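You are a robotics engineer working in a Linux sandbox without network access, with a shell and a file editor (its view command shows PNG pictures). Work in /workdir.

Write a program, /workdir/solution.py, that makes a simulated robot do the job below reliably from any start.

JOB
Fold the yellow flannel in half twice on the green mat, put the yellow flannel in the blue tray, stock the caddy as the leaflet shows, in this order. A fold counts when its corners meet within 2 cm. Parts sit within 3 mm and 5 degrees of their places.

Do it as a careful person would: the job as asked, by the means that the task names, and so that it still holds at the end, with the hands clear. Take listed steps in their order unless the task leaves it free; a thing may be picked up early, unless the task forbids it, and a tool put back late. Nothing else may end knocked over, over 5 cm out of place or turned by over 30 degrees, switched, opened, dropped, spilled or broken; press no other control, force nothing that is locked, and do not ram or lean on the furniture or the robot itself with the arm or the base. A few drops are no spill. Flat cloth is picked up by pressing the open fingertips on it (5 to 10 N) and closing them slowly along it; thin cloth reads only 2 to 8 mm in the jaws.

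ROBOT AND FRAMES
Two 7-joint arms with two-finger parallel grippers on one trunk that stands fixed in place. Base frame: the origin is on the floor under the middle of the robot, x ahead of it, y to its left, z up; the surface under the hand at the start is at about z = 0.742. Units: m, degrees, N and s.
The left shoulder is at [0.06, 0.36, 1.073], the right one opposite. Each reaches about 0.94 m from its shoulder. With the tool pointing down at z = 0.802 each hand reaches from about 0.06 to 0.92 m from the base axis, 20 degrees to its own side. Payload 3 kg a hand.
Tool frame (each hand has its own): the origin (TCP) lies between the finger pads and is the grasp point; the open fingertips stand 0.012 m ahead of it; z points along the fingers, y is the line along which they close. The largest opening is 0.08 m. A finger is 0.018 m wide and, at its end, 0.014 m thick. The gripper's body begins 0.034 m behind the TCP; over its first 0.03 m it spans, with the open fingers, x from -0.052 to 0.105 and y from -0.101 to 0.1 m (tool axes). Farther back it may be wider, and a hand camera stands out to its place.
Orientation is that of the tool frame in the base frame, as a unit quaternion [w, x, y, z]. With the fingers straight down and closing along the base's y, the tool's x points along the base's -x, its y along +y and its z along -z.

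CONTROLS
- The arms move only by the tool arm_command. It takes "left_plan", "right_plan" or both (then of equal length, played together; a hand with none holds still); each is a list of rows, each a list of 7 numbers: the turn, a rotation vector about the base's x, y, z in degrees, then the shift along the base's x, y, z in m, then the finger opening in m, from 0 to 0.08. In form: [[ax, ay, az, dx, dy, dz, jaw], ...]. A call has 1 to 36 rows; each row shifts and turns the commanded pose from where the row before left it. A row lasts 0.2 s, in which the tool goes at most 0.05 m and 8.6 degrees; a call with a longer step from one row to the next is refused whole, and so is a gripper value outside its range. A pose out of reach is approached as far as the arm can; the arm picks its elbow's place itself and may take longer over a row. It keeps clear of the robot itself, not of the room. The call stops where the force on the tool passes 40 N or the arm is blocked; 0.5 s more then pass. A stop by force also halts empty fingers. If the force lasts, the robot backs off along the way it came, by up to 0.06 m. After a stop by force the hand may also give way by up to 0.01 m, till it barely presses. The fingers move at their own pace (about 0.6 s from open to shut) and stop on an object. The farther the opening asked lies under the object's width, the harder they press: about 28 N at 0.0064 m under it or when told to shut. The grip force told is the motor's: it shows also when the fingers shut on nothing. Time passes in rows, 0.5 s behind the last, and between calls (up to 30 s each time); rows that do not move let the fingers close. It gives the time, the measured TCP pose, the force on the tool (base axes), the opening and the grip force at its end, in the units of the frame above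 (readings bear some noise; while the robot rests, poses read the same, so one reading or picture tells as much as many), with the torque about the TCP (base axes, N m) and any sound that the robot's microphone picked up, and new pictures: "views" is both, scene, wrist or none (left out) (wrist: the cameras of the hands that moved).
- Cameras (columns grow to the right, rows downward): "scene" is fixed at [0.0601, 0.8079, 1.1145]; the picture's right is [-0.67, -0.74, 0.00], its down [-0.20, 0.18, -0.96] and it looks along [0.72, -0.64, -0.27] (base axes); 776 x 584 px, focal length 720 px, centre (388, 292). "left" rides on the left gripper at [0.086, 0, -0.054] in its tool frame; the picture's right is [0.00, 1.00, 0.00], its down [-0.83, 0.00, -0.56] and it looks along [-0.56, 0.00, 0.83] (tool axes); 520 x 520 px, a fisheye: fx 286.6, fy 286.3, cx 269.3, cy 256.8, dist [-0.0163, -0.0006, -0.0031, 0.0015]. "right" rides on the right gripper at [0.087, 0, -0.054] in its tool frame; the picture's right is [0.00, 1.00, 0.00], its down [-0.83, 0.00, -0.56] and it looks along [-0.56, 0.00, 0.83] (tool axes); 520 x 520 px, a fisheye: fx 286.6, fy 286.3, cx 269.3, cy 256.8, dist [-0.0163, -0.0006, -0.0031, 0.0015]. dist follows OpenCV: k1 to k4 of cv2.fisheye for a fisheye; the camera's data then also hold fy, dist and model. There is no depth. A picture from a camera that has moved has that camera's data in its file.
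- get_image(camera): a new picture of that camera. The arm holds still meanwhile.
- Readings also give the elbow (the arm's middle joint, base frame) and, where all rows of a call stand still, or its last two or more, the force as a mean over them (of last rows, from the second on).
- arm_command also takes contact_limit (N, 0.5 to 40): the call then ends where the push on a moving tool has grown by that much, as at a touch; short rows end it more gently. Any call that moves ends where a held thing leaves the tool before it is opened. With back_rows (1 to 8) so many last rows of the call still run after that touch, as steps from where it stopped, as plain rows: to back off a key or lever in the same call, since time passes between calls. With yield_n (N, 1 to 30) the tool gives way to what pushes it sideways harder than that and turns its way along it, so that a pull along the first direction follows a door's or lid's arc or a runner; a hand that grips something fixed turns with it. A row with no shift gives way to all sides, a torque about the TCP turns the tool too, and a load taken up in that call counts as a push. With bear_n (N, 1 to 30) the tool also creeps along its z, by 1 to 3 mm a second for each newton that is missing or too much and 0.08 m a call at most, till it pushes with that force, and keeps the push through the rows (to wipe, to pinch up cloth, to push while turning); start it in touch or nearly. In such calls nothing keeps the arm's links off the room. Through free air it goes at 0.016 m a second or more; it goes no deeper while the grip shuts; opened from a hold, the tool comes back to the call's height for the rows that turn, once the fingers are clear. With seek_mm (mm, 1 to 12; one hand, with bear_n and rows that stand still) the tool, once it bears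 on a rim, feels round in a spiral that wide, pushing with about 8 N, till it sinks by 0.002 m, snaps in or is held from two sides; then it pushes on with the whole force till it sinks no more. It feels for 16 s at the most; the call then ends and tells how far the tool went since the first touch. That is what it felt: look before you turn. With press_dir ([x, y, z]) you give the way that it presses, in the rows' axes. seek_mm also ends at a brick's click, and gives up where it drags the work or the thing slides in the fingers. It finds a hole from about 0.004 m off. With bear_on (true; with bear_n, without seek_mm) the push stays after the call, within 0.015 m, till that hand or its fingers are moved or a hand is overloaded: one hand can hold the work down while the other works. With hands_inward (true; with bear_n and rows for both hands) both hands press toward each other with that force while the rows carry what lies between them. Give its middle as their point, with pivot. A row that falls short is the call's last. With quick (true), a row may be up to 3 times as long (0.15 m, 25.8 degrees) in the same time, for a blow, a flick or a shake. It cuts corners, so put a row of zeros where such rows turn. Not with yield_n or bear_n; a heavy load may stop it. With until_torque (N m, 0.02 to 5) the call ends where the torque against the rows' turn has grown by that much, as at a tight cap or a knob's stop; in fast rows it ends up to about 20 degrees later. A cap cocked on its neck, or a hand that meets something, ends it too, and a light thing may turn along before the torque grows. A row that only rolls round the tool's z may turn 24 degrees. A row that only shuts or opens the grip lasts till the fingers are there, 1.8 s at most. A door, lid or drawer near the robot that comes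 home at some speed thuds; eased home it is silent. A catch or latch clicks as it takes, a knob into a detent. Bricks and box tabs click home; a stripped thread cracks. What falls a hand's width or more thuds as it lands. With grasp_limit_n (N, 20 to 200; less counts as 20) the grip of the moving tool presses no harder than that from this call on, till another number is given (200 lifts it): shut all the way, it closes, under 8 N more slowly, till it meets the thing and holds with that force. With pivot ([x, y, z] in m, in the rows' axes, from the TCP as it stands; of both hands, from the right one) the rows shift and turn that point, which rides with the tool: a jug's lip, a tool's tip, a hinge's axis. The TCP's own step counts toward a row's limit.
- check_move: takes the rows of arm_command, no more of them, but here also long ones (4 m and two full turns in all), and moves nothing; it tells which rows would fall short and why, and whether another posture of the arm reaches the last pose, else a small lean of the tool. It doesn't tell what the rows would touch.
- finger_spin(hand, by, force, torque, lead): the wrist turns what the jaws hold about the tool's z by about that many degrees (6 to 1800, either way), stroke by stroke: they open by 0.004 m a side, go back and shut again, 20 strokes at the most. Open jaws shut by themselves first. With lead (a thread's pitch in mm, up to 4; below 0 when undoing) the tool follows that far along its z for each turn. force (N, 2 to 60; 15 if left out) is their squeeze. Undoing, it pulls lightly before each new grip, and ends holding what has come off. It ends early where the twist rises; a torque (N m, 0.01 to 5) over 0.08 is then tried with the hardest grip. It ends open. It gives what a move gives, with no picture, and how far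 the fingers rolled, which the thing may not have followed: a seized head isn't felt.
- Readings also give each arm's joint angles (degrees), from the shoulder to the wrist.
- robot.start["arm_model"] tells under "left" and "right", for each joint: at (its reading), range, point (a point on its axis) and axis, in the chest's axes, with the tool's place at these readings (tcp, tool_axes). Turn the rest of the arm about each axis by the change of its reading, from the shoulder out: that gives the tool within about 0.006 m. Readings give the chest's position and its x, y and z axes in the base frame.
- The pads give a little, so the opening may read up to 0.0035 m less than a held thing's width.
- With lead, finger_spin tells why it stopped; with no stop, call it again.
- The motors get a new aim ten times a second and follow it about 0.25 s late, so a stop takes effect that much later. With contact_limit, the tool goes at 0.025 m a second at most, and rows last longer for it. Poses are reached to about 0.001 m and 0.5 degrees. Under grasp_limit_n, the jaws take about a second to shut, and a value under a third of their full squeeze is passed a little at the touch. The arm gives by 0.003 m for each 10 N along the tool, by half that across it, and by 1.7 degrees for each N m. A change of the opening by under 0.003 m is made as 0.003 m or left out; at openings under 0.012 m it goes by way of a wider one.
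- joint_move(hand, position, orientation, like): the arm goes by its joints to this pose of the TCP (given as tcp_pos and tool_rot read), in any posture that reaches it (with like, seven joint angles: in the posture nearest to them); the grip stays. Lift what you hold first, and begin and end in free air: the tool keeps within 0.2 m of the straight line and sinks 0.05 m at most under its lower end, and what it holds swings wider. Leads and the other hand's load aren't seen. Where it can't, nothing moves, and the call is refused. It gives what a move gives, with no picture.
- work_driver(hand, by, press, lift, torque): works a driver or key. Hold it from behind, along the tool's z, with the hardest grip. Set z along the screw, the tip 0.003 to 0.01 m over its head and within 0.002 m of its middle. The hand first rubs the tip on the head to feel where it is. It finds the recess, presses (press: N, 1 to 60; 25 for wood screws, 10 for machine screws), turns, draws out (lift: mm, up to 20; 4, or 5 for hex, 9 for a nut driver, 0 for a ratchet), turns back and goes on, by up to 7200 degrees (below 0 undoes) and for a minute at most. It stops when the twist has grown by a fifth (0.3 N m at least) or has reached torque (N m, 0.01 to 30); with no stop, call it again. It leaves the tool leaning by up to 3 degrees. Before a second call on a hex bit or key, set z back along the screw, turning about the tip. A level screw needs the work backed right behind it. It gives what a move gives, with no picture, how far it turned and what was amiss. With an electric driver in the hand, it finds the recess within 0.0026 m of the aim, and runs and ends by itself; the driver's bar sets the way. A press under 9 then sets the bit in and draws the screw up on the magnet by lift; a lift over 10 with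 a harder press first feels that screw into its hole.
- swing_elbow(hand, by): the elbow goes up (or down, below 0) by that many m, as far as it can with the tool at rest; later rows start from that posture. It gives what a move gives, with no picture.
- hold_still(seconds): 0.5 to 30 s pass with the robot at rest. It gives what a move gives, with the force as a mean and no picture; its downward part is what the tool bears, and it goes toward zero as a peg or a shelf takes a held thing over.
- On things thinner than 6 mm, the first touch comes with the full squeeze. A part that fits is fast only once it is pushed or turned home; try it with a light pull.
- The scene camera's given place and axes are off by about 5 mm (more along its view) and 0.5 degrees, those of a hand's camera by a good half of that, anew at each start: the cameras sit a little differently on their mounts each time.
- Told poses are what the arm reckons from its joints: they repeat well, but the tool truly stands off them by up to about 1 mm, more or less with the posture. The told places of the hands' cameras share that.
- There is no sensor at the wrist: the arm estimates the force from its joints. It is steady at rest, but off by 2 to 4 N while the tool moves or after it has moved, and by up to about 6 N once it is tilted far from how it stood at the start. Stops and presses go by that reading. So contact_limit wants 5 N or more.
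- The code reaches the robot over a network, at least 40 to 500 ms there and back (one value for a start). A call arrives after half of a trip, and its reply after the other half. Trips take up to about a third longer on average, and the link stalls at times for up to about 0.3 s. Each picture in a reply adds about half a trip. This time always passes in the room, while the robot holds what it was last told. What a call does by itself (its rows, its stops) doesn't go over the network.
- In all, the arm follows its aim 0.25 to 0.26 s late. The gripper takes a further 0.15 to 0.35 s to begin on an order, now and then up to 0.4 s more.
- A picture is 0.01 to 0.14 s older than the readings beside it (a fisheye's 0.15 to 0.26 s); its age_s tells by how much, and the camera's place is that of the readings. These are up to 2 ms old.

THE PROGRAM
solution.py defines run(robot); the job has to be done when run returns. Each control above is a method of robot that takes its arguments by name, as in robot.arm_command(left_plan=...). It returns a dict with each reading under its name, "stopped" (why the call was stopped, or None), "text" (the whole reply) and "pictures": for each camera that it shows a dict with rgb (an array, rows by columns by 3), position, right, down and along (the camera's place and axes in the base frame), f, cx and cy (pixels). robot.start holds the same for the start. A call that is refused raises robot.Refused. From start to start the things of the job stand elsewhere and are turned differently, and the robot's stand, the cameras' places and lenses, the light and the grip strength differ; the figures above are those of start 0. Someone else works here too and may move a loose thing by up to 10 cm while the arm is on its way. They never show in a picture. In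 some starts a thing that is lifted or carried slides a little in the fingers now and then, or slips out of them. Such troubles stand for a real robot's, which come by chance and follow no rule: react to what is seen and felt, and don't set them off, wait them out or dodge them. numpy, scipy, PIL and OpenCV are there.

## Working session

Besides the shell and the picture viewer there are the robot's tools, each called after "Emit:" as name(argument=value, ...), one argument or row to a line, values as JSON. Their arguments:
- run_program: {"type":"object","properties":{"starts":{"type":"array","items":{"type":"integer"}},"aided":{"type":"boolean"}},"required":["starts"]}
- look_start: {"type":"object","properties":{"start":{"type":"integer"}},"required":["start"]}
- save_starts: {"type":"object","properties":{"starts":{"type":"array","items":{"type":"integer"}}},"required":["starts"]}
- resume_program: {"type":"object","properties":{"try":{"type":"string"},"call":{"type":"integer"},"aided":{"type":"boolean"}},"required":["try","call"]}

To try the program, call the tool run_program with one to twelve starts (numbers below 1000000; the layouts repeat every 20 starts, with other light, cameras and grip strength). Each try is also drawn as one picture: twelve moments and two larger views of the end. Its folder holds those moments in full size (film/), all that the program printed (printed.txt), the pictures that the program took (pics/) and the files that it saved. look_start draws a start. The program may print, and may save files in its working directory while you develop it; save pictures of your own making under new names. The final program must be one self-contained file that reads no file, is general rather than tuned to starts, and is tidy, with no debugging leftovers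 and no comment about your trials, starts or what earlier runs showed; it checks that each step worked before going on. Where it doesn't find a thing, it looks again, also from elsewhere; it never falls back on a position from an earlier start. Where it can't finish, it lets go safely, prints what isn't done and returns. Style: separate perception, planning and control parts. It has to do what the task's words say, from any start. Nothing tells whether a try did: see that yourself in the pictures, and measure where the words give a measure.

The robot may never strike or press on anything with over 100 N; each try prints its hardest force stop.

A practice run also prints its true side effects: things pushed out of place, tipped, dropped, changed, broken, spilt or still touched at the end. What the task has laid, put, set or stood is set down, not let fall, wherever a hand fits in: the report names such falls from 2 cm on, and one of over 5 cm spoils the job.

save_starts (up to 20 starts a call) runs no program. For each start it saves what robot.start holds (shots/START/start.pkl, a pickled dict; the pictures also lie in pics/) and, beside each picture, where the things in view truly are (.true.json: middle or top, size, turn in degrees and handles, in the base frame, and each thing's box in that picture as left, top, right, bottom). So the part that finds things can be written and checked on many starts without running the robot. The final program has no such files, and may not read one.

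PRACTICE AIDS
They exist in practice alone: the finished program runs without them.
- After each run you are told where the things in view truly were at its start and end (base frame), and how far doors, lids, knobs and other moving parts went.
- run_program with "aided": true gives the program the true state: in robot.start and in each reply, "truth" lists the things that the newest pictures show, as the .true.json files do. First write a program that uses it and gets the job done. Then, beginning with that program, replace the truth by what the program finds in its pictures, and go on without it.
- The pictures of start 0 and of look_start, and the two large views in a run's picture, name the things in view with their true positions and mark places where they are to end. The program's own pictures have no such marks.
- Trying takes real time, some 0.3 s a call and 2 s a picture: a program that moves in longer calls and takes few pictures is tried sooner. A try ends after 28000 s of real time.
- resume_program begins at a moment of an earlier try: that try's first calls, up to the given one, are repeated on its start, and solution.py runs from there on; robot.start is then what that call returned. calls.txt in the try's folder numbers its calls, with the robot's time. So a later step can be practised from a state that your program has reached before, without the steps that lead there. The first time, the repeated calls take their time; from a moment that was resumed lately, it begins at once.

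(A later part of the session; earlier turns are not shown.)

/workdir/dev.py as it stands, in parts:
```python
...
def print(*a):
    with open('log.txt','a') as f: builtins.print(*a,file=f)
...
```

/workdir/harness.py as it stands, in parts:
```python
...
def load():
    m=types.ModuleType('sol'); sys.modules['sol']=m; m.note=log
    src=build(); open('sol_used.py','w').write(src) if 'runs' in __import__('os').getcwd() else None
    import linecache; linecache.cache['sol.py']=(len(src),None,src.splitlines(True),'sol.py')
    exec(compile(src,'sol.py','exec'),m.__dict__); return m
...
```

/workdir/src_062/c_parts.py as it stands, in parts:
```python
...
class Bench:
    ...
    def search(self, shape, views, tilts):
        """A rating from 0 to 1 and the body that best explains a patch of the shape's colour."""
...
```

```bash
cd /workdir && cat > t_qt.py <<'E'
import glob,re,sys,numpy as np,json
for d in sorted(sum([glob.glob(f'runs/{r}*') for r in sys.argv[1:]],[]),key=lambda d:int(d.split('start')[1])%20):
    L=open(d+'/log.txt').read().split('\n'); k=0
    P=lambda l,h:np.array(json.loads(re.search(h+r':(\[.*?\])',l)[1])); F=lambda l,h:json.loads(re.search(h+r':\[.*?\] F(\[.*?\])',l)[1])
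    lp=rp=None
    while k<len(L):
        l=L[k]
        if l.startswith('[') and ' l:[' in l: lp=P(l,'l')
        if l.startswith('[') and ' r:[' in l: rp=P(l,'r')
        if 'fold_second>first_possible' in l:
            bad=[]
            while 'first_possible' in L[k] or L[k].startswith('check'):
                if L[k].startswith('check'): bad.append(L[k].split()[1][0]+re.search(r'row (\d)',L[k])[1]+':'+re.search(r'short by ([\d.]+)',L[k])[1][2:])
                k+=1
            fs=[(F(x,'l')[1],F(x,'r')[1]) for x in L[k:k+4] if ' l:[' in x and ' r:[' in x]
            print(d[5:].replace('start',''),'L%d'%(int(d.split('start')[1])%20),lp[:2].round(3),'span %.3f'%np.linalg.norm(lp-rp),bad,fs,[x[:40] for x in L[k:k+6] if x.startswith('redo')])
        k+=1
E
python3 t_qt.py 060 061 062 063 064; ls runs/063*/ | head -30; cat t_lean2.py | head -60
```

```text
062_141 L1 [ 0.572 -0.103] span 0.144 [] [(-3.6, 1.8), (-4.7, 5.7), (-3.2, 4.0)] []
062_141 L1 [ 0.576 -0.106] span 0.143 [] [(-4.5, 5.0), (-7.5, 5.7), (-5.9, 4.5)] []
064_161 L1 [ 0.576 -0.106] span 0.142 ['l5:02', 'l5:027', 'l5:017', 'l7:02', 'r6:023', 'l7:024'] [(1.0, -1.6), (-0.4, -0.4)] ['redo the arms find no way', 'redo the left hand fell short of [0.523 ']
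062_142 L2 [ 0.576 -0.153] span 0.147 [] [(-0.6, 0.9), (-2.2, 1.5), (-0.3, -0.8)] []
062_143 L3 [ 0.578 -0.213] span 0.143 [] [(-2.3, 1.6), (0.1, -0.5), (-0.6, -0.6)] []
064_163 L3 [ 0.577 -0.214] span 0.149 [] [(-1.5, 3.8), (-4.1, 2.9), (-1.3, 1.5)] []
062_144 L4 [ 0.577 -0.105] span 0.146 [] [(-1.6, 0.7), (-1.6, 0.7), (-0.3, -0.2)] []
064_164 L4 [ 0.581 -0.1  ] span 0.148 [] [(-3.4, 0.2), (-2.0, -0.1), (-1.8, -0.1)] []
064_164 L4 [ 0.578 -0.106] span 0.144 ['l5:009', 'l5:026'] [(-2.9, -0.9), (-2.2, -1.7), (-1.0, -1.4)] ['redo the right hand fell short of [ 0.51']
064_165 L5 [ 0.576 -0.154] span 0.144 [] [(-3.4, 2.9), (-4.2, 4.5), (-0.5, 2.4)] []
062_146 L6 [0.581 0.044] span 0.147 [] [(-5.5, 3.7), (-7.4, 5.4), (-5.1, 3.6)] []
064_166 L6 [0.578 0.049] span 0.145 [] [(-5.6, 1.2), (-4.6, 3.7), (-4.2, 1.4)] []
064_167 L7 [ 0.628 -0.119] span 0.146 [] [(-1.0, 1.0), (-2.4, 3.3), (-1.9, 1.9)] []
062_148 L8 [ 0.577 -0.104] span 0.145 [] [(1.7, 0.0), (-0.9, 0.7), (-1.6, 0.7)] []
064_169 L9 [ 0.574 -0.155] span 0.148 [] [(-3.7, 3.0), (-6.7, 7.2), (-3.4, 3.4)] []
062_150 L10 [ 0.579 -0.152] span 0.144 ['l5:025', 'l5:036', 'l5:02', 'l7:02', 'l5:021'] [(0.1, -0.2), (-2.8, 1.2)] ['redo the arms find no way', 'redo the left hand fell short of [0.524 ']
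062_150 L10 [ 0.589 -0.165] span 0.139 ['l5:033', 'l5:041', 'r6:018'] [(-0.6, 1.2), (-0.2, 1.1), (-0.2, 0.9)] ['redo the right hand fell short of [ 0.51']
064_172 L12 [0.576 0.044] span 0.146 [] [(-3.9, 1.7), (-4.4, 3.6), (-4.0, 2.5)] []
064_172 L12 [0.576 0.044] span 0.144 [] [(-3.0, 1.6), (-3.9, 1.4), (-4.0, 1.3)] []
062_153 L13 [ 0.574 -0.006] span 0.148 [] [(0.5, 1.2), (0.6, 2.5), (-0.5, 0.2)] []
062_157 L17 [ 0.621 -0.058] span 0.141 [] [(-4.0, 2.6), (-2.6, 3.2), (-3.3, 3.8)] []
064_177 L17 [ 0.626 -0.058] span 0.144 [] [(-2.1, 2.6), (-4.3, 3.8), (-2.3, 1.8)] []
064_177 L17 [ 0.624 -0.057] span 0.144 [] [(0.4, 1.8), (-0.3, 1.3), (-0.3, 1.7)] []
062_158 L18 [ 0.578 -0.004] span 0.150 [] [(-1.7, -0.6), (-1.3, -0.2), (-1.9, 0.9)] []
062_158 L18 [ 0.575 -0.005] span 0.147 [] [(-2.2, 1.4), (-5.6, 1.7), (-2.3, 1.5)] []
064_178 L18 [ 0.576 -0.006] span 0.144 ['r7:023', 'r7:022', 'r7:017'] [(-4.4, 6.8), (-7.1, 9.2), (-5.2, 5.9)] ['redo stopped in row 16 (right hand): the']
062_159 L19 [ 0.578 -0.053] span 0.148 [] [(-3.6, 3.9), (-3.0, 4.3), (-2.2, 3.1)] []
runs/063_start1/:
calls.txt
film
film.png
log.txt
pics
printed.txt
sol_used.py
solution.py

runs/063_start17/:
calls.txt
film
film.png
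log.txt
pics
printed.txt
sol_used.py
solution.py

runs/063_start3/:
calls.txt
film
film.png
log.txt
pics
printed.txt
sol_used.py
solution.py

from ds import *
import time
for d,ns,name,stocked in (('061_start126',(142,145),'white bar',4),('061_start123',(245,248),'blue bar',5)):
    d='runs/'+d; V=[view(d,n) for n in ns]; B=m.Bench(cal(d)[1]); t=time.time()
    first=[int(l[1:l.index(']')]) for l in open(d+'/log.txt') if 'survey>look t' in l][:2]; B.note_leaflet([view(d,n) for n in first])
    B.bodies[m.CADDY]=m.Body.standing(m.CADDY,(0.6,0.0,0.74)); B.stocked=set(m.PARTS[:stocked]); B.enter(B.bodies[m.CADDY])
    print(B.survey(V,(m.CADDY,)+m.PARTS,0.72),time.time()-t); b=B.bodies[S[name]]; print(b.middle,b.tilt,[p.name for p in B.stocked])
    W=m.transfers(B,b,list(m.free_stands(B,b,B.mat.middle[1]))); print(time.time()-t,len(W))
    for c,p,q in W[:3]: print(round(c,2),p.hand,p.pose.yaw.round(),p.pose.lean.round(),p.width,q.pose.yaw.round(),q.pose.lean.round(),q.body.pos)
    W=m.transfers(B,b,m.twins(B.place_of(b.shape)),m.CADDY); print([ (round(c,2),m.hover_for(B,q)) for c,p,q in W[:5]])
```

```bash
cd /workdir && cat > t_el.py <<'E'
import glob,re,sys,numpy as np,json
for d in sorted(sum([glob.glob(f'runs/{r}*') for r in sys.argv[1:]],[]),key=lambda d:int(d.split('start')[1])%20):
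    L=open(d+'/log.txt').read().split('\n'); last={}
    for k,l in enumerate(L):
        if 'look t=' in l:
            h='left' if "'left'" in l else 'right'; n=int(l[1:l.index(']')]); last[h]=json.load(open(f'{d}/c{n:03d}_{h}.json'))['pose']
        if 'fold_second>first_possible' in l and 'first_possible' not in L[k-1] and not L[k-1].startswith('check'):
            print(d[5:].replace('start',''),'BAD' if L[k+1].startswith('check') else '   ',*[f"{h[0]} {np.round(last[h][h+'_elbow'],2).tolist()} {np.round(last[h][h+'_joint angles']).astype(int).tolist()}" for h in('left','right')])
E
python3 t_el.py 062 064; python3 - <<'E'
import pickle
s=pickle.load(open('/workdir/shots/0/start.pkl','rb'))
for h in ('left','right'): print(h,[j['range'] for j in s['arm_model'][h]['joints']] if 'joints' in s['arm_model'][h] else s['arm_model'][h])
E
```

```text
062_141     l [0.29, 0.19, 1.23] [35, 46, 8, 99, -56, 26, 88] r [0.26, -0.29, 1.33] [16, 25, 8, 104, -4, 51, 26]
062_141     l [0.27, 0.16, 1.23] [44, 46, -2, 100, -44, 22, 82] r [0.29, -0.38, 1.3] [-19, 34, 49, 103, -31, 56, 42]
064_161 BAD l [0.24, 0.14, 1.23] [53, 47, -12, 102, -28, 17, 72] r [0.18, -0.1, 1.22] [-99, -58, 104, 100, 59, 73, -10]
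062_142     l [0.26, 0.14, 1.21] [47, 51, -2, 91, -39, 26, 80] r [0.25, -0.34, 1.33] [-2, 23, 23, 109, -12, 50, 27]
062_143     l [0.29, 0.15, 1.16] [39, 60, 14, 75, -51, 39, 83] r [0.24, -0.35, 1.34] [-6, 20, 21, 113, -10, 48, 20]
064_163     l [0.24, 0.11, 1.16] [56, 59, -9, 78, -23, 31, 71] r [0.25, -0.38, 1.34] [-22, 24, 38, 112, -19, 50, 26]
062_144     l [0.31, 0.2, 1.22] [28, 48, 15, 98, -63, 29, 92] r [0.26, -0.3, 1.32] [9, 26, 16, 104, -8, 52, 29]
064_164     l [0.27, 0.16, 1.23] [45, 46, -5, 101, -42, 18, 79] r [0.28, -0.36, 1.31] [-12, 31, 40, 103, -25, 55, 38]
064_164 BAD l [0.3, 0.2, 1.23] [31, 48, 12, 98, -60, 28, 90] r [0.19, -0.12, 1.25] [-102, -50, 111, 101, 51, 67, -6]
064_165     l [0.26, 0.14, 1.21] [49, 51, -4, 92, -34, 24, 77] r [0.24, -0.3, 1.34] [17, 22, 2, 109, -1, 49, 20]
062_146     l [0.23, 0.15, 1.26] [59, 41, -25, 124, 3, -1, 39] r [0.32, -0.28, 1.25] [5, 46, 41, 81, -31, 65, 50]
064_166     l [0.29, 0.25, 1.28] [26, 37, 1, 118, -72, 11, 95] r [0.28, -0.22, 1.27] [31, 37, 4, 83, -3, 60, 36]
064_167     l [0.27, 0.14, 1.2] [48, 53, -9, 89, -26, 22, 67] r [0.28, -0.28, 1.3] [18, 32, 2, 93, -1, 55, 21]
062_148     l [0.26, 0.15, 1.23] [50, 47, -9, 102, -34, 17, 76] r [0.25, -0.29, 1.33] [18, 25, 6, 104, -4, 51, 26]
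064_169     l [0.26, 0.14, 1.21] [50, 51, -4, 92, -36, 25, 78] r [0.24, -0.3, 1.34] [16, 22, 3, 109, -2, 49, 20]
062_150 BAD l [0.31, 0.19, 1.19] [28, 55, 22, 88, -64, 38, 90] r [0.19, -0.13, 1.26] [-102, -49, 109, 105, 52, 66, -12]
062_150 BAD l [0.29, 0.16, 1.19] [38, 54, 10, 85, -49, 33, 86] r [0.18, -0.1, 1.23] [-100, -56, 104, 104, 58, 71, -14]
064_172     l [0.26, 0.2, 1.27] [45, 38, -17, 121, -47, 3, 80] r [0.27, -0.22, 1.27] [34, 37, 0, 83, 0, 60, 34]
064_172     l [0.3, 0.27, 1.27] [17, 38, 11, 117, -79, 16, 99] r [0.28, -0.23, 1.27] [29, 37, 7, 84, -5, 59, 37]
062_153     l [0.27, 0.19, 1.26] [42, 40, -9, 114, -52, 10, 86] r [0.27, -0.25, 1.3] [25, 32, 8, 92, -5, 56, 34]
062_157     l [0.27, 0.16, 1.23] [48, 48, -12, 102, -28, 14, 67] r [0.34, -0.36, 1.24] [-14, 50, 55, 84, -43, 68, 47]
064_177     l [0.27, 0.17, 1.22] [45, 48, -10, 100, -32, 15, 69] r [0.3, -0.27, 1.28] [17, 37, 10, 85, -7, 59, 29]
064_177     l [0.3, 0.19, 1.23] [35, 47, 0, 99, -46, 19, 78] r [0.3, -0.27, 1.28] [16, 37, 12, 85, -8, 59, 30]
062_158     l [0.3, 0.25, 1.26] [20, 40, 13, 112, -72, 21, 96] r [0.29, -0.27, 1.29] [15, 34, 20, 92, -13, 57, 39]
062_158     l [0.3, 0.25, 1.26] [22, 40, 12, 112, -72, 20, 96] r [0.29, -0.27, 1.29] [14, 34, 20, 91, -13, 57, 39]
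064_178 BAD l [0.22, 0.14, 1.26] [61, 43, -24, 119, -6, 4, 51] r [0.19, -0.1, 1.23] [-102, -54, 115, 89, 51, 70, 4]
062_159     l [0.23, 0.14, 1.24] [58, 44, -20, 111, -19, 10, 63] r [0.29, -0.32, 1.3] [-1, 33, 33, 98, -22, 56, 40]
left {'at': [3.97, -22.92, 5.1, 144.77, 2.18, 58.03, 7.33], 'range': [[-164.0, 164.0], [-99.0, 99.0], [-164.0, 164.0], [6.0, 174.0], [-164.0, 164.0], [-33.0, 179.0], [-209.0, 119.0]], 'point': [[0.06, 0.36, 0.0], [0.06, 0.36, 0.0], [-0.0628, 0.3685, 0.2911], [0.0122, 0.356, 0.3231], [0.3782, 0.3048, 0.19], [0.3782, 0.3048, 0.19], [0.4656, 0.2936, 0.0831]], 'axis': [[0.0, 0.0, -1.0], [0.0692, 0.9976, 0.0], [0.3885, -0.0269, -0.921], [0.1506, 0.988, 0.0346], [-0.8417, 0.1098, 0.5286], [0.1308, 0.9914, 0.0024], [-0.0014, -0.0022, 1.0]], 'slides': [False, False, False, False, False, False, False], 'tcp': [0.4658, 0.2938, -0.0169], 'tool_axes': [[-1.0, 0.0033, -0.0014], [0.0033, 1.0, 0.0022], [0.0014, 0.0022, -1.0]]}
right {'at': [7.81, 10.82, 4.81, 103.96, -1.0, 65.24, 12.98], 'range': [[-164.0, 164.0], [-99.0, 99.0], [-164.0, 164.0], [6.0, 174.0], [-164.0, 164.0], [-33.0, 179.0], [-209.0, 119.0]], 'point': [[0.06, -0.36, 0.0], [0.06, -0.36, 0.0], [0.1188, -0.3519, 0.3104], [0.1978, -0.3341, 0.2949], [0.5717, -0.2496, 0.2092], [0.5717, -0.2496, 0.2092], [0.6575, -0.2299, 0.1022]], 'axis': [[0.0, 0.0, 1.0], [-0.1359, 0.9907, 0.0], [0.186, 0.0255, 0.9822], [-0.2169, 0.9761, 0.0157], [0.8851, 0.2035, -0.4185], [-0.2241, 0.9746, -0.0001], [0.0003, 0.0, -1.0]], 'slides': [False, False, False, False, False, False, False], 'tcp': [0.6575, -0.2299, 0.0022], 'tool_axes': [[-1.0, 0.0006, -0.0003], [0.0006, 1.0, 0.0], [0.0003, 0.0, -1.0]]}
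```

```bash
cd /workdir && cat > t_j.py <<'E'
import glob,re,sys,numpy as np,json
for d in sorted(sum([glob.glob(f'runs/{r}*') for r in sys.argv[1:]],[])):
    L=open(d+'/log.txt').read().split('\n'); out={'left':[],'right':[]}
    for k,l in enumerate(L):
        if 'look t=' in l:
            h='left' if "'left'" in l else 'right'; n=int(l[1:l.index(']')]); j=json.load(open(f'{d}/c{n:03d}_{h}.json'))['pose'][h+'_joint angles']
            if 'survey>see' in l or h=='left' and 'take>see' in l or 'work>survey' in l and n>40: out[h].append(f"{n}:{j[0]:.0f}/{j[1]:.0f}/{j[2]:.0f}")
    print(d[5:].replace('start',''),'R',' '.join(out['right']),'   L',' '.join(out['left']))
E
python3 t_j.py 064 062_start150| cut -c1-620
```

```text
062_150 R 28:14/19/6 70:14/19/6 107:-20/25/44 131:-19/25/43 143:-27/29/53 155:-111/-32/121 167:-103/-44/108 179:-102/-48/104 191:-101/-53/100 204:-100/-56/97 216:-100/-60/95 228:-100/-63/92 241:-100/-66/90 253:-100/-69/88 266:-100/-72/86 279:-100/-75/84 295:-100/-78/82 308:-100/-77/82 348:-101/-50/102 356:-105/-41/110 364:-105/-40/111 376:-102/-47/105 388:-102/-48/104 426:-106/-38/113 463:-101/-50/102 502:-102/-49/103 551:-101/-49/103 562:-102/-49/103 575:-102/-49/109 611:-100/-56/98 622:-101/-54/99 633:-100/-54/99 647:-100/-56/104 675:-107/-38/114    L 44:24/48/11 85:21/49/16 120:19/49/18 322:18/49/20 401:5/58/4
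064_160 R 34:24/26/4 73:22/26/6 123:21/26/7 154:20/26/8 195:20/26/8 232:17/26/12 243:19/26/9 256:20/28/9 299:-1/30/34 310:-2/30/35 321:-2/30/35 334:0/32/32 377:-17/38/55 388:-15/36/52 400:-13/36/50 413:-9/36/43 463:-116/-34/134 474:-102/-50/109    L 47:17/46/18 87:13/48/25 99:14/48/24 136:10/49/30 169:6/50/36 208:5/51/39
064_161 R 31:21/22/2 69:18/22/6 80:19/22/4 93:20/25/4 136:-0/24/27 147:1/24/25 160:2/27/24 203:-18/31/48 214:-16/29/46 227:-10/30/38 263:-109/-36/122 274:-10/27/38 287:-101/-51/110 337:-100/-53/102 348:-100/-52/104 361:-100/-54/108 404:-99/-58/98 415:-99/-56/100 428:-99/-58/104 487:-99/-59/97 526:-101/-49/106 537:-101/-50/106 550:-101/-51/110 593:-100/-54/102    L 45:24/48/10 501:30/48/-0
064_163 R 50:8/16/6 99:8/16/6 110:11/16/3 123:12/19/2 166:-3/17/18 177:-1/16/16 190:1/19/13 233:-16/19/33 244:-16/19/32 257:-12/22/28 293:-29/23/47 304:-28/22/46 317:-22/24/38 371:-15/24/32 378:-20/20/37 416:-103/-47/102 424:-103/-50/99 432:-102/-54/97 440:-102/-57/95 448:-101/-60/92 485:-103/-48/100 554:-104/-46/102    L 41:2/4/17 44:10/28/18 73:20/49/16 392:20/49/17 461:18/49/20 529:17/50/23
064_164 R 31:20/22/4 93:17/22/6 104:19/22/4 117:20/25/4 167:-0/24/27 178:-1/24/28 191:-0/27/26 234:-18/31/49 245:-17/30/47 258:-12/31/40 298:-1/34/33 328:-11/27/40 349:-12/28/41 369:-9/27/37 407:-101/-51/105 418:-101/-49/106 431:-102/-50/111 463:-105/-42/114    L 47:10/54/36 58:10/53/35 69:12/52/32 342:14/52/28 362:13/51/29 383:13/52/29
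064_165 R 31:18/19/1 68:15/19/4 88:16/19/4 108:16/19/3 155:16/19/4 166:17/19/2 179:17/22/2 212:25/26/0 241:17/19/2 261:14/19/5 281:14/19/5 301:15/19/4 321:16/19/3 354:14/19/6 394:14/19/6 405:15/19/4 416:17/19/2 428:18/19/1    L 44:26/48/8 81:23/48/12 101:23/48/12 121:23/48/12 254:15/51/26 274:15/50/26 294:16/51/25 314:16/50/24 334:16/50/24 367:14/51/28
064_166 R 50:36/36/-3 88:33/36/1 125:30/36/5 136:30/36/5 149:31/37/4 182:38/44/2 212:30/36/5 250:29/36/7 280:26/36/11 309:25/36/12 338:23/36/15 367:20/37/20 396:16/38/25    L 41:-11/2/-2 44:-4/16/3 64:14/36/11 101:7/37/19 225:-7/42/39 264:-114/-58/113 293:-114/-60/111 322:-113/-61/110 351:-112/-62/107 380:-112/-64/106
064_167 R 34:19/30/2 54:18/30/3 94:17/30/4 105:18/30/3 118:18/32/2 165:23/33/0 195:19/30/2 236:16/30/6 276:16/30/5 313:16/30/6 323:8/31/15 334:8/30/16 345:10/31/14 367:9/31/14 404:8/31/16    L 47:23/54/10 70:23/54/10 210:18/56/20 252:18/56/21 289:18/56/20 360:19/55/18 380:19/55/17
064_169 R 50:16/19/3 100:14/19/6 111:16/19/3 124:16/22/3 157:24/26/1 186:14/19/5 207:14/19/5 230:14/19/5 253:16/19/3 273:17/19/2 293:16/19/3 332:15/19/4 344:15/19/4 355:16/19/3 368:16/22/3 418:-1/20/21 429:-0/20/21 442:1/23/19 485:-18/24/41    L 41:0/0/8 44:6/21/11 66:22/48/14 76:23/48/12 200:16/49/23 223:16/50/23 246:17/50/22 266:17/50/22 286:17/50/21 307:18/49/21
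064_170 R 31:17/19/2 71:15/19/4 111:-1/20/22 164:-5/21/26 175:-6/21/27 186:-5/21/27 199:-3/24/24 235:-22/26/46 246:-19/25/43 283:-17/24/41 295:-15/24/38 333:-17/24/40 374:-16/24/39 384:-15/23/37    L 45:9/54/37 84:8/54/38 138:8/55/39 259:12/52/31 308:10/53/35 348:9/54/38
064_172 R 50:36/36/-3 90:34/36/-1 101:35/36/-1 114:34/37/-0 147:40/44/-2 177:35/36/-1 215:33/36/2 254:30/36/6 293:28/36/8 304:28/36/8 317:29/37/7 371:36/44/3    L 41:-10/2/-3 44:-3/16/2 65:14/36/10 190:-11/44/45 230:-10/44/44 269:-13/46/48
064_177 R 50:26/35/-2 91:16/35/12 102:15/35/13 113:16/35/12 126:17/37/10 173:24/41/8 202:18/35/10 224:19/35/8 244:21/35/6 285:20/35/6 297:20/35/6 308:21/35/5 318:20/35/7 329:21/35/5 339:15/35/14 350:14/35/15 363:15/35/14 376:16/37/12 437:24/41/9    L 41:-7/-0/5 44:-1/17/9 65:21/56/12 217:15/58/26 237:15/57/25 257:16/59/25
064_178 R 50:30/30/1 89:26/30/6 126:25/30/7 137:26/30/5 150:27/32/5 193:8/33/29 204:8/34/29 217:8/36/28 267:-7/41/50 278:-7/41/51 289:-7/40/50 302:-4/42/45 359:-113/-40/131 370:-104/-51/113 383:-102/-54/116 398:-103/-53/111 409:-103/-53/112 419:-103/-53/111 430:-103/-53/112 441:-103/-53/111 454:-102/-54/115 489:-104/-50/114    L 41:-5/0/-2 44:1/16/2 63:18/40/10 102:12/41/18
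```

```bash
cd /workdir && cp -r src src_064 && sed -n '208,222p' runs/064_start165/calls.txt | cut -c1-160; grep -n '^\[21[0-9]\]' runs/064_start165/log.txt | cut -c1-110; cat src/h_stock.py; grep -n -B6 -A3 'force on the tool passed' runs/064_start170/log.txt | cut -c1-300 | tail -14
```

```text
208 409.5 s arm_command
209 411.1 s arm_command
210 414.4 s arm_command
211 415.5 s hold_still
212 415.6 s get_image
213 419.1 s arm_command
214 422.1 s arm_command
215 423.3 s arm_command
216 424.4 s hold_still
217 424.4 s get_image
218 428.4 s arm_command
219 431.1 s arm_command
220 432.2 s hold_still
221 432.3 s get_image
222 435.5 s arm_command
250:[210] survey>move>head_for t=414.4 r=3   l:[0.5222, 0.2056, 1.0018] F[-0.6, -1.0, -0.2] T[0.18, -0.08, -0.
251:[211] see>look>wait t=415.5 r=1 {'seconds': 0.5} 
252:[212] survey>see>look t= r=2 {'camera': 'right'}  [[0.583, -0.006, 0.745], [0.581, -0.024, 0.752], [0.591,
254:[213] layers_meet>move>head_for t=419.1 r=3   r:[0.5224, -0.5155, 1.0016] F[-0.3, 1.0, -0.2] T[-0.09, 0.05
255:[214] layers_meet>move>head_for t=422.1 r=4   l:[0.6216, 0.0251, 0.8819] F[-2.2, 0.1, 0.7] T[0.02, -0.07, 
257:[215] see_edge>move>head_for t=423.3 r=2   l:[0.6226, -0.0241, 0.7976] F[-1.9, 0.7, 1.0] T[0.07, -0.12, 0.
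258:[216] see>look>wait t=424.4 r=1 {'seconds': 0.5} 
259:[217] see_edge>see>look t= r=2 {'camera': 'left'}  [[0.583, -0.006, 0.745], [0.581, -0.024, 0.752], [0.591
260:[218] layers_meet>move>head_for t=428.4 r=4   l:[0.5225, 0.2042, 1.0021] F[-0.4, -0.7, -0.5] T[0.14, 0.0, 
264:[219] see_tray>move>head_for t=431.1 r=3   r:[0.7375, -0.4311, 0.9426] F[0.3, -0.2, -0.2] T[0.02, 0.0, 0.1

# ======================================================================================
# Control: the caddy
# ======================================================================================

LOOKOUTS = [(0.6, 0.4, 1.06, 0), (0.68, 0.3, 1.0, 0), (0.72, 0.5, 0.98, -50), (0.62, 0.1, 1.02, 0), (0.74, 0.25, 0.98, -110),
            (0.76, 0.35, 0.96, 60)]     # for the left hand: x, aside of the mat's middle, z and yaw


class Stocker:
    """Moves the caddy and its parts."""

    def __init__(self, arms, mat):
        self.arms, self.bench = arms, Bench(mat)
        self.origin = None      # the grip with which the thing in hand was picked up
        self.free_from = None   # the y from which on parts may be stood aside
        self.stood_aside = []

    # ---- moving empty hands and looking

    def travel(self, hand, goal):
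        """Take an empty hand somewhere, once the other is out of its way."""
        hindrance = self.arms.park("left" if hand == "right" else "right")
        if hindrance:
            raise Trouble(hindrance)
        self.arms.move(**{hand: self.arms.way_to(hand, goal)})

    def survey(self):
        """Find the caddy and all parts anew, from more and more sides until all show."""
        bench, missing, views = self.bench, [CADDY, *PARTS], []
        self.arms.jaw["left"] = JAW_MAX
        for x, aside, z, yaw in LOOKOUTS + LOOKOUTS[:2]:
            self.travel("left", reaching("left", (x, bench.mat.middle[1] + aside, z), yaw))
            views.append(self.arms.look("left"))
            if len(views) > 1:
                missing = bench.survey(views[-2:], missing, bench.SURE if len(views) < len(LOOKOUTS) else bench.LIKELY)
                if not missing:
                    return
        raise Trouble(f"the {missing[0].name} is nowhere to be seen")

    # ---- taking and setting down

    def lower(self, hand, depth):
        """Go straight down by depth at most, until something is touched; returns how far the hand went."""
        start, count = self.arms.pose(hand).pos[2], int(np.ceil(depth / 0.004))
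        self.arms.play({hand: [[0, 0, 0, 0, 0, -depth / count, self.arms.jaw[hand]]] * count}, contact_limit=7)
        return start - self.arms.pose(hand).pos[2]

    def in_hand(self, grip):
        return self.arms.jaw[grip.hand] == 0 and abs(self.arms.width(grip.hand) - grip.width + 0.001) < 0.0045

    def choose(self, ways):
        """The first of some (cost, pick, place) that the arm can follow."""
        for _, pick, place in ways[:12]:
            if self.arms.possible(**{pick.hand: self.arms.way_to(pick.hand, pick.pose)
                                     + crossing(pick.pose, place.pose, max(pick.pose.pos[2], place.pose.pos[2]) + 0.06)}):
                note("chose", _, pick.hand, pick.pose.yaw, pick.pose.lean, place.pose.yaw, place.pose.lean)
                return pick, place
        return None

    def take(self, grip, open_by=OPEN_BY):
        """Make sure from close by where the thing is, and grip it."""
        arms, hand = self.arms, grip.hand
        arms.jaw[hand] = grip.width + open_by
        self.travel(hand, grip.pose.raised(0.06))
        view = arms.look(hand)
        grip = grip.taking_to(self.bench.refit(grip.body, view))
        self.bench.check(view)
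        gap = np.clip(grip.body.corners[:, 2].max() + 0.018 - grip.pose.pos[2], 0.016, 0.06)
        arms.move(speed=0.1, **{hand: [grip.pose.raised(0.06), grip.pose.raised(gap)]})
        if self.lower(hand, gap) < gap - 0.003:
            raise Trouble(f"the fingers ran into something at the {grip.body.shape.name}")
        arms.grip(**{hand: 0.0})
        if not self.in_hand(grip):
            arms.grip(**{hand: grip.width + open_by})
            raise Trouble(f"the fingers missed the {grip.body.shape.name}")
        pose = arms.pose(hand)
        squeezed = pose.axes[:, 1] * ((pose.pos - grip.pose.pos) @ pose.axes[:, 1])
        self.origin = replace(grip, pose=pose, body=grip.body.moved([0, 0, 0], squeezed))
        return self.origin

    def carry(self, grip, goal):
        """Take the held part to where the hand has the pose goal."""
        hand = grip.hand
        self.arms.move(speed=0.13, **{hand: carrying_path(self.bench, grip.with_hand_at(self.arms.pose(hand)), goal)})
        if not self.in_hand(grip):
            raise Trouble(f"the {grip.body.shape.name} slipped out of the fingers")
        return grip.with_hand_at(self.arms.pose(hand))

    def release(self, grip):
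        """Ease off, open the fingers and draw them up."""
        arms, hand = self.arms, grip.hand
        arms.play({hand: [[0, 0, 0, 0, 0, 0.0005, 0.0], [0] * 6 + [grip.width + RELEASE_BY]]})
        self.origin = None
        arms.move(speed=0.1, **{hand: arms.pose(hand).raised(0.06)})

    def set_down(self, grip, place):
        """Carry the held part to a free place and stand it there."""
        self.carry(grip, place.pose.raised(0.02))
        self.lower(grip.hand, 0.026)
        self.release(grip)
        self.bench.enter(place.body)

    def put_back(self):
        """After a mishap: set down what the hand still holds where it came from."""
        grip = self.origin
        if grip is not None and self.in_hand(grip):
            try:
                return self.set_down(grip, grip) if grip.body.shape is not CADDY else self.release(grip)
            except Trouble:
                if self.in_hand(grip):
                    self.lower(grip.hand, 0.14)
                    self.release(grip)
        self.origin = None

    def stand_aside(self, body, reserved=()):
        """Stand a part on a roomy spot; says whether there was a way to."""
        way = self.choose(transfers(self.bench, body, list(free_stands(self.bench, body, self.free_from, reserved))))
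        note("STAGE aside", body.shape.name, way is not None)
        if way is not None:
            grip = self.take(way[0])
            self.set_down(grip, grip.taking_to(way[1].body))
            self.bench.refit(way[1].body, self.arms.look(grip.hand))
        return way is not None

    # ---- the caddy

    def line_up(self, grip, hover):
        """See the held part and its hole in one picture, and move the hand until the one hangs over the other."""
        arms, bench, hand, part = self.arms, self.bench, grip.hand, grip.body.shape
        for _ in range(4):
            view, grip = arms.look(hand), grip.with_hand_at(arms.pose(hand))
            held, share = bench.see_held(grip.body, grip.pose, view)
            note("held", part.name, share, (held.middle - grip.body.middle) @ grip.pose.axes, held.tilt)
            if share < 0.4:
                raise Trouble(f"the {part.name} does not show between the fingers")
            bench.refit(bench.bodies[CADDY], view, held)
            seat, seen = bench.place_of(part), replace(grip, body=held)
            turn = (0 if part.is_round else wrap(seat.yaw - held.yaw, 180)) * UP
            if held.tilt > 3:
                grip, turn = seen, turn + held.tilt * unit(np.cross(held.axes[:, 2], UP))
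            shift = seat.pos + hover * UP - held.pos
            note("off", shift, turn)
            if np.linalg.norm(shift[:2]) < 0.0006 and np.linalg.norm(turn) < 1:
                break
            goal = seen.taking_to(held.moved(turn, shift, held.pos)).pose
            if room_for(bench, hand, goal.raised(-hover), grip.width, bench.others(part), CADDY) < 0:
                raise Trouble(f"the {part.name} has turned too far in the fingers")
            arms.move(speed=0.04, **{hand: goal})

    def insert(self, grip, place):
        """Put the held part into its hole. It may have slid down in the fingers, but by less than the hole is deep."""
        arms, bench, hand, part = self.arms, self.bench, grip.hand, grip.body.shape
        hover, slide = hover_for(bench, place), 0.0
        grip = self.carry(grip, place.pose.raised(hover))

        def short_by():
            return grip.with_hand_at(arms.pose(hand)).body.pos[2] - bench.place_of(part).pos[2]

        for feel in (False, False, True):
            self.line_up(replace(grip, body=grip.body.moved([0, 0, 0], -slide * UP)), hover)
            self.lower(hand, short_by() + 0.006)
            if feel and short_by() > MOST_SLIDE:
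                arms.play({hand: [[0] * 7] * 10}, bear_n=9, seek_mm=4, press_dir=DOWN)
                self.lower(hand, max(short_by(), 0) + 0.006)
            note("STAGE sank", part.name, short_by(), hover)
            if short_by() < MOST_SLIDE:
                break
            slide = np.clip(short_by() - HOLE_DEPTH, 0, MOST_SLIDE)
            arms.move(speed=0.04, **{hand: arms.pose(hand).raised(hover - HOLE_DEPTH)})
        else:
            raise Trouble(f"the {part.name} does not go into its hole")
        self.release(grip)
        view = arms.look(hand)
        bench.refit(bench.bodies[CADDY], view, bench.place_of(part))
        if not bench.note_seated(part, [view]):
            raise Trouble(f"the {part.name} does not show in its place")

    def draw_caddy_near(self):
        """Shift the caddy just so far that the hands reach all its places."""
        arms, bench = self.arms, self.bench
        stages, blocking = caddy_shift(bench)
        note("STAGE shift", stages[-1].pos - bench.bodies[CADDY].pos, stages[-1].yaw - bench.bodies[CADDY].yaw, len(blocking))
        for body in blocking:
            if not self.stand_aside(body, stages):
                raise Trouble(f"the {body.shape.name} is in the caddy's way")
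        picks = [(grip.cost(bench, WEB_OPEN_BY, bench.bodies.values(), CADDY) + 8 * np.linalg.norm((grip.pose.pos - grip.body.pos)[:2]), grip)
                 for grip in caddy_grips("left", bench.bodies[CADDY])]
        ways = [(cost + max(grip.taking_to(stage).cost(bench, WEB_OPEN_BY, bench.loose()) for stage in stages), grip, grip.taking_to(stages[-1]))
                for cost, grip in picks if cost < np.inf]
        way = self.choose(sorted((way for way in ways if way[0] < np.inf), key=lambda way: way[0]))
        if way is None:
            return self.make_room(bench.bodies[CADDY], stages)
        grip = self.take(way[0], WEB_OPEN_BY)
        arms.move(speed=0.05, left=[grip.pose.raised(0.012), grip.taking_to(stages[-1]).pose.raised(0.012)])
        self.lower("left", 0.016)
        self.release(grip)
        bench.enter(stages[-1])
        self.survey()

    def make_room(self, around, reserved=()):
        """Stand the loose part aside that is nearest to a body and has not been yet."""
        for body in sorted(self.bench.loose(), key=lambda body: np.linalg.norm(body.middle - around.middle)):
            if self.try_aside(body, reserved):
                return
        self.stood_aside.clear()
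        raise Trouble(f"the hands find no room at the {around.shape.name}")

    def try_aside(self, body, reserved=()):
        """Stand a part aside unless it stands aside already; says whether that was done."""
        if body.shape in self.stood_aside and body.tilt < 20:
            return False
        done = self.stand_aside(body, reserved)
        self.stood_aside += [body.shape] * done
        return done

    def stock_next(self):
        """One step toward the stocked caddy."""
        bench = self.bench
        body, caddy = bench.loose()[0], bench.bodies[CADDY]
        if not can_be_stocked(bench, caddy, [loose.shape for loose in bench.loose()], BEARABLE):
            return self.draw_caddy_near()
        for awkward in hard_to_seat(bench):
            if self.try_aside(awkward):
                return
        seat = bench.place_of(body.shape)
        way = self.choose(transfers(bench, body, twins(seat), CADDY)) if body.tilt < 20 else None
        if way is not None:
            grip = self.take(way[0])
            self.insert(grip, grip.taking_to(way[1].body))
        else:
            self.make_room(body if can_be_seated(bench, body.shape, caddy, bench.others(body.shape), BEARABLE + 0.2) else seat)

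    def work(self, step, done):
        """Repeat a step until a fresh survey shows that all is done; after a mishap, survey again."""
        fresh, mishaps = False, 0
        for _ in range(40):
            try:
                if not fresh:
                    self.survey()
                if done():
                    return
                step()
                fresh = not done()
            except Trouble as trouble:
                note("mishap", trouble)
                self.put_back()
                fresh, mishaps = False, mishaps + 1
                if mishaps > 8:
                    raise
        raise Trouble("the parts do not stay where they are put")

    def near_mat(self):
        """The parts that the left hand could brush while it works on the flannel; the taller, the farther out."""
        return [body for body in self.bench.loose()
                if body.middle[1] - self.bench.mat.middle[1] < 0.17 + 1.3 * np.ptp(body.corners[:, 2])]

    def clear_next(self):
        body = self.near_mat()[0]
        if not self.stand_aside(body):
            self.make_room(body)

    def clear_mat(self):
        self.free_from, self.stood_aside = self.bench.mat.middle[1] + 0.32, []
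        self.work(self.clear_next, lambda: not self.near_mat())

    def stock(self):
        self.free_from, self.stood_aside = self.bench.mat.middle[1], []
        self.work(self.stock_next, lambda: not self.bench.loose())


443-open 0.6303
444-[375] touch_down>move>head_for t=703.5 r=7   l:[0.6018, -0.0787, 0.7603] F[-0.5, -0.6, 6.1] T[-0.16, -0.37, -0.12] w0.045 g0.9 r0.57 r:[0.6141, -0.271, 0.7584] F[0.6, 0.5, -1.5] T[-0.08, 0.07, -0.02] w0.045 g0.0 r-0.21
445-[376] pinch>touch_down>press t=705.2 r=10 {'bear_n': 9.0, 'press_dir': [0.0, 0.0, -1.0]}  l:[0.6016, -0.0785, 0.76] F[0.7, -0.5, 8.8] T[-0.19, -0.26, -0.21] w0.0451 g0.9 r0.89 r:[0.6145, -0.2713, 0.7553] F[-1.9, -0.2, 9.0] T[-0.17, 0.2, -0.1] w0.0451 g1.1 r-0.02
446-[377] open_out>lay_again>pinch t=707.4 r=17 {'bear_n': 9.0, 'press_dir': [0.0, 0.0, -1.0]}  l:[0.6011, -0.0785, 0.7584] F[1.2, 0.9, 8.9] T[-0.23, 0.16, -0.05] w0.0034 g28.6 r0.57 r:[0.6148, -0.2701, 0.7552] F[-0.6, -0.1, 10.6] T[0.09, 0.12, -0.05] w0.0026 g29.4 r-0.02
447-[378] open_out>lay_again>pinch t=709.4 r=13   l:[0.5996, -0.0779, 0.7679] F[-0.7, -0.4, 1.3] T[-0.11, -0.07, -0.22] w0.0034 g28.8 r0.32 r:[0.6146, -0.2714, 0.7643] F[0.6, 1.4, 0.0] T[0.0, 0.05, -0.11] w0.0026 g29.3 r0.05
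448-pair True 0.1941
449:[379] carry>move>head_for t=711.1 r=17  STOP stopped in row 6 (left hand): the force on the tool passed its limit at 41 N (the readings l:[0.5951, -0.0427, 0.94] F[-2.6, -6.8, 2.6] T[-0.14, -0.19, -0.08] w0.0029 g29.0 r0.1 r:[0.5988, -0.2641, 0.9373] F[-2.8, 6.5, 1.8] T[0.06, -0.32, -0.13] w0.00
450:trouble stopped in row 6 (left hand): the force on the tool passed its limit at 41 N (the readings are from after the stop); the commanded pose is now the measured one
451-[380] open_out>put_down>head_for t=714.2 r=24   l:[0.7734, -0.0443, 0.8029] F[-0.5, -5.9, 1.8] T[-0.18, -0.11, 0.02] w0.0029 g28.8 r9.16 r:[0.778, -0.2659, 0.8022] F[0.0, 5.5, -0.3] T[0.27, 0.0, -0.05] w0.0026 g29.4 r-0.48
452-[381] open_out>put_down>grip t=716.7 r=13   l:[0.773, -0.0458, 0.8038] F[-0.8, 0.7, 1.9] T[-0.06, -0.12, 0.02] w0.0496 g0.0 r9.16 r:[0.7774, -0.2647, 0.802] F[-0.1, -0.6, -0.1] T[0.04, 0.06, -0.02] w0.0494 g0.0 r-0.4
453-[382] survey>move>head_for t=720.0 r=3   l:[0.5247, 0.2112, 1.0006] F[0.6, -0.5, 2.0] T[0.02, 0.18, -0.08] w0.0795 g0.1 r0.0 r:[0.6639, -0.1584, 1.0018] F[0.8, 0.1, -1.5] T[-0.13, 0.08, 0.01] w0.0795 g0.0 r-0.12
```

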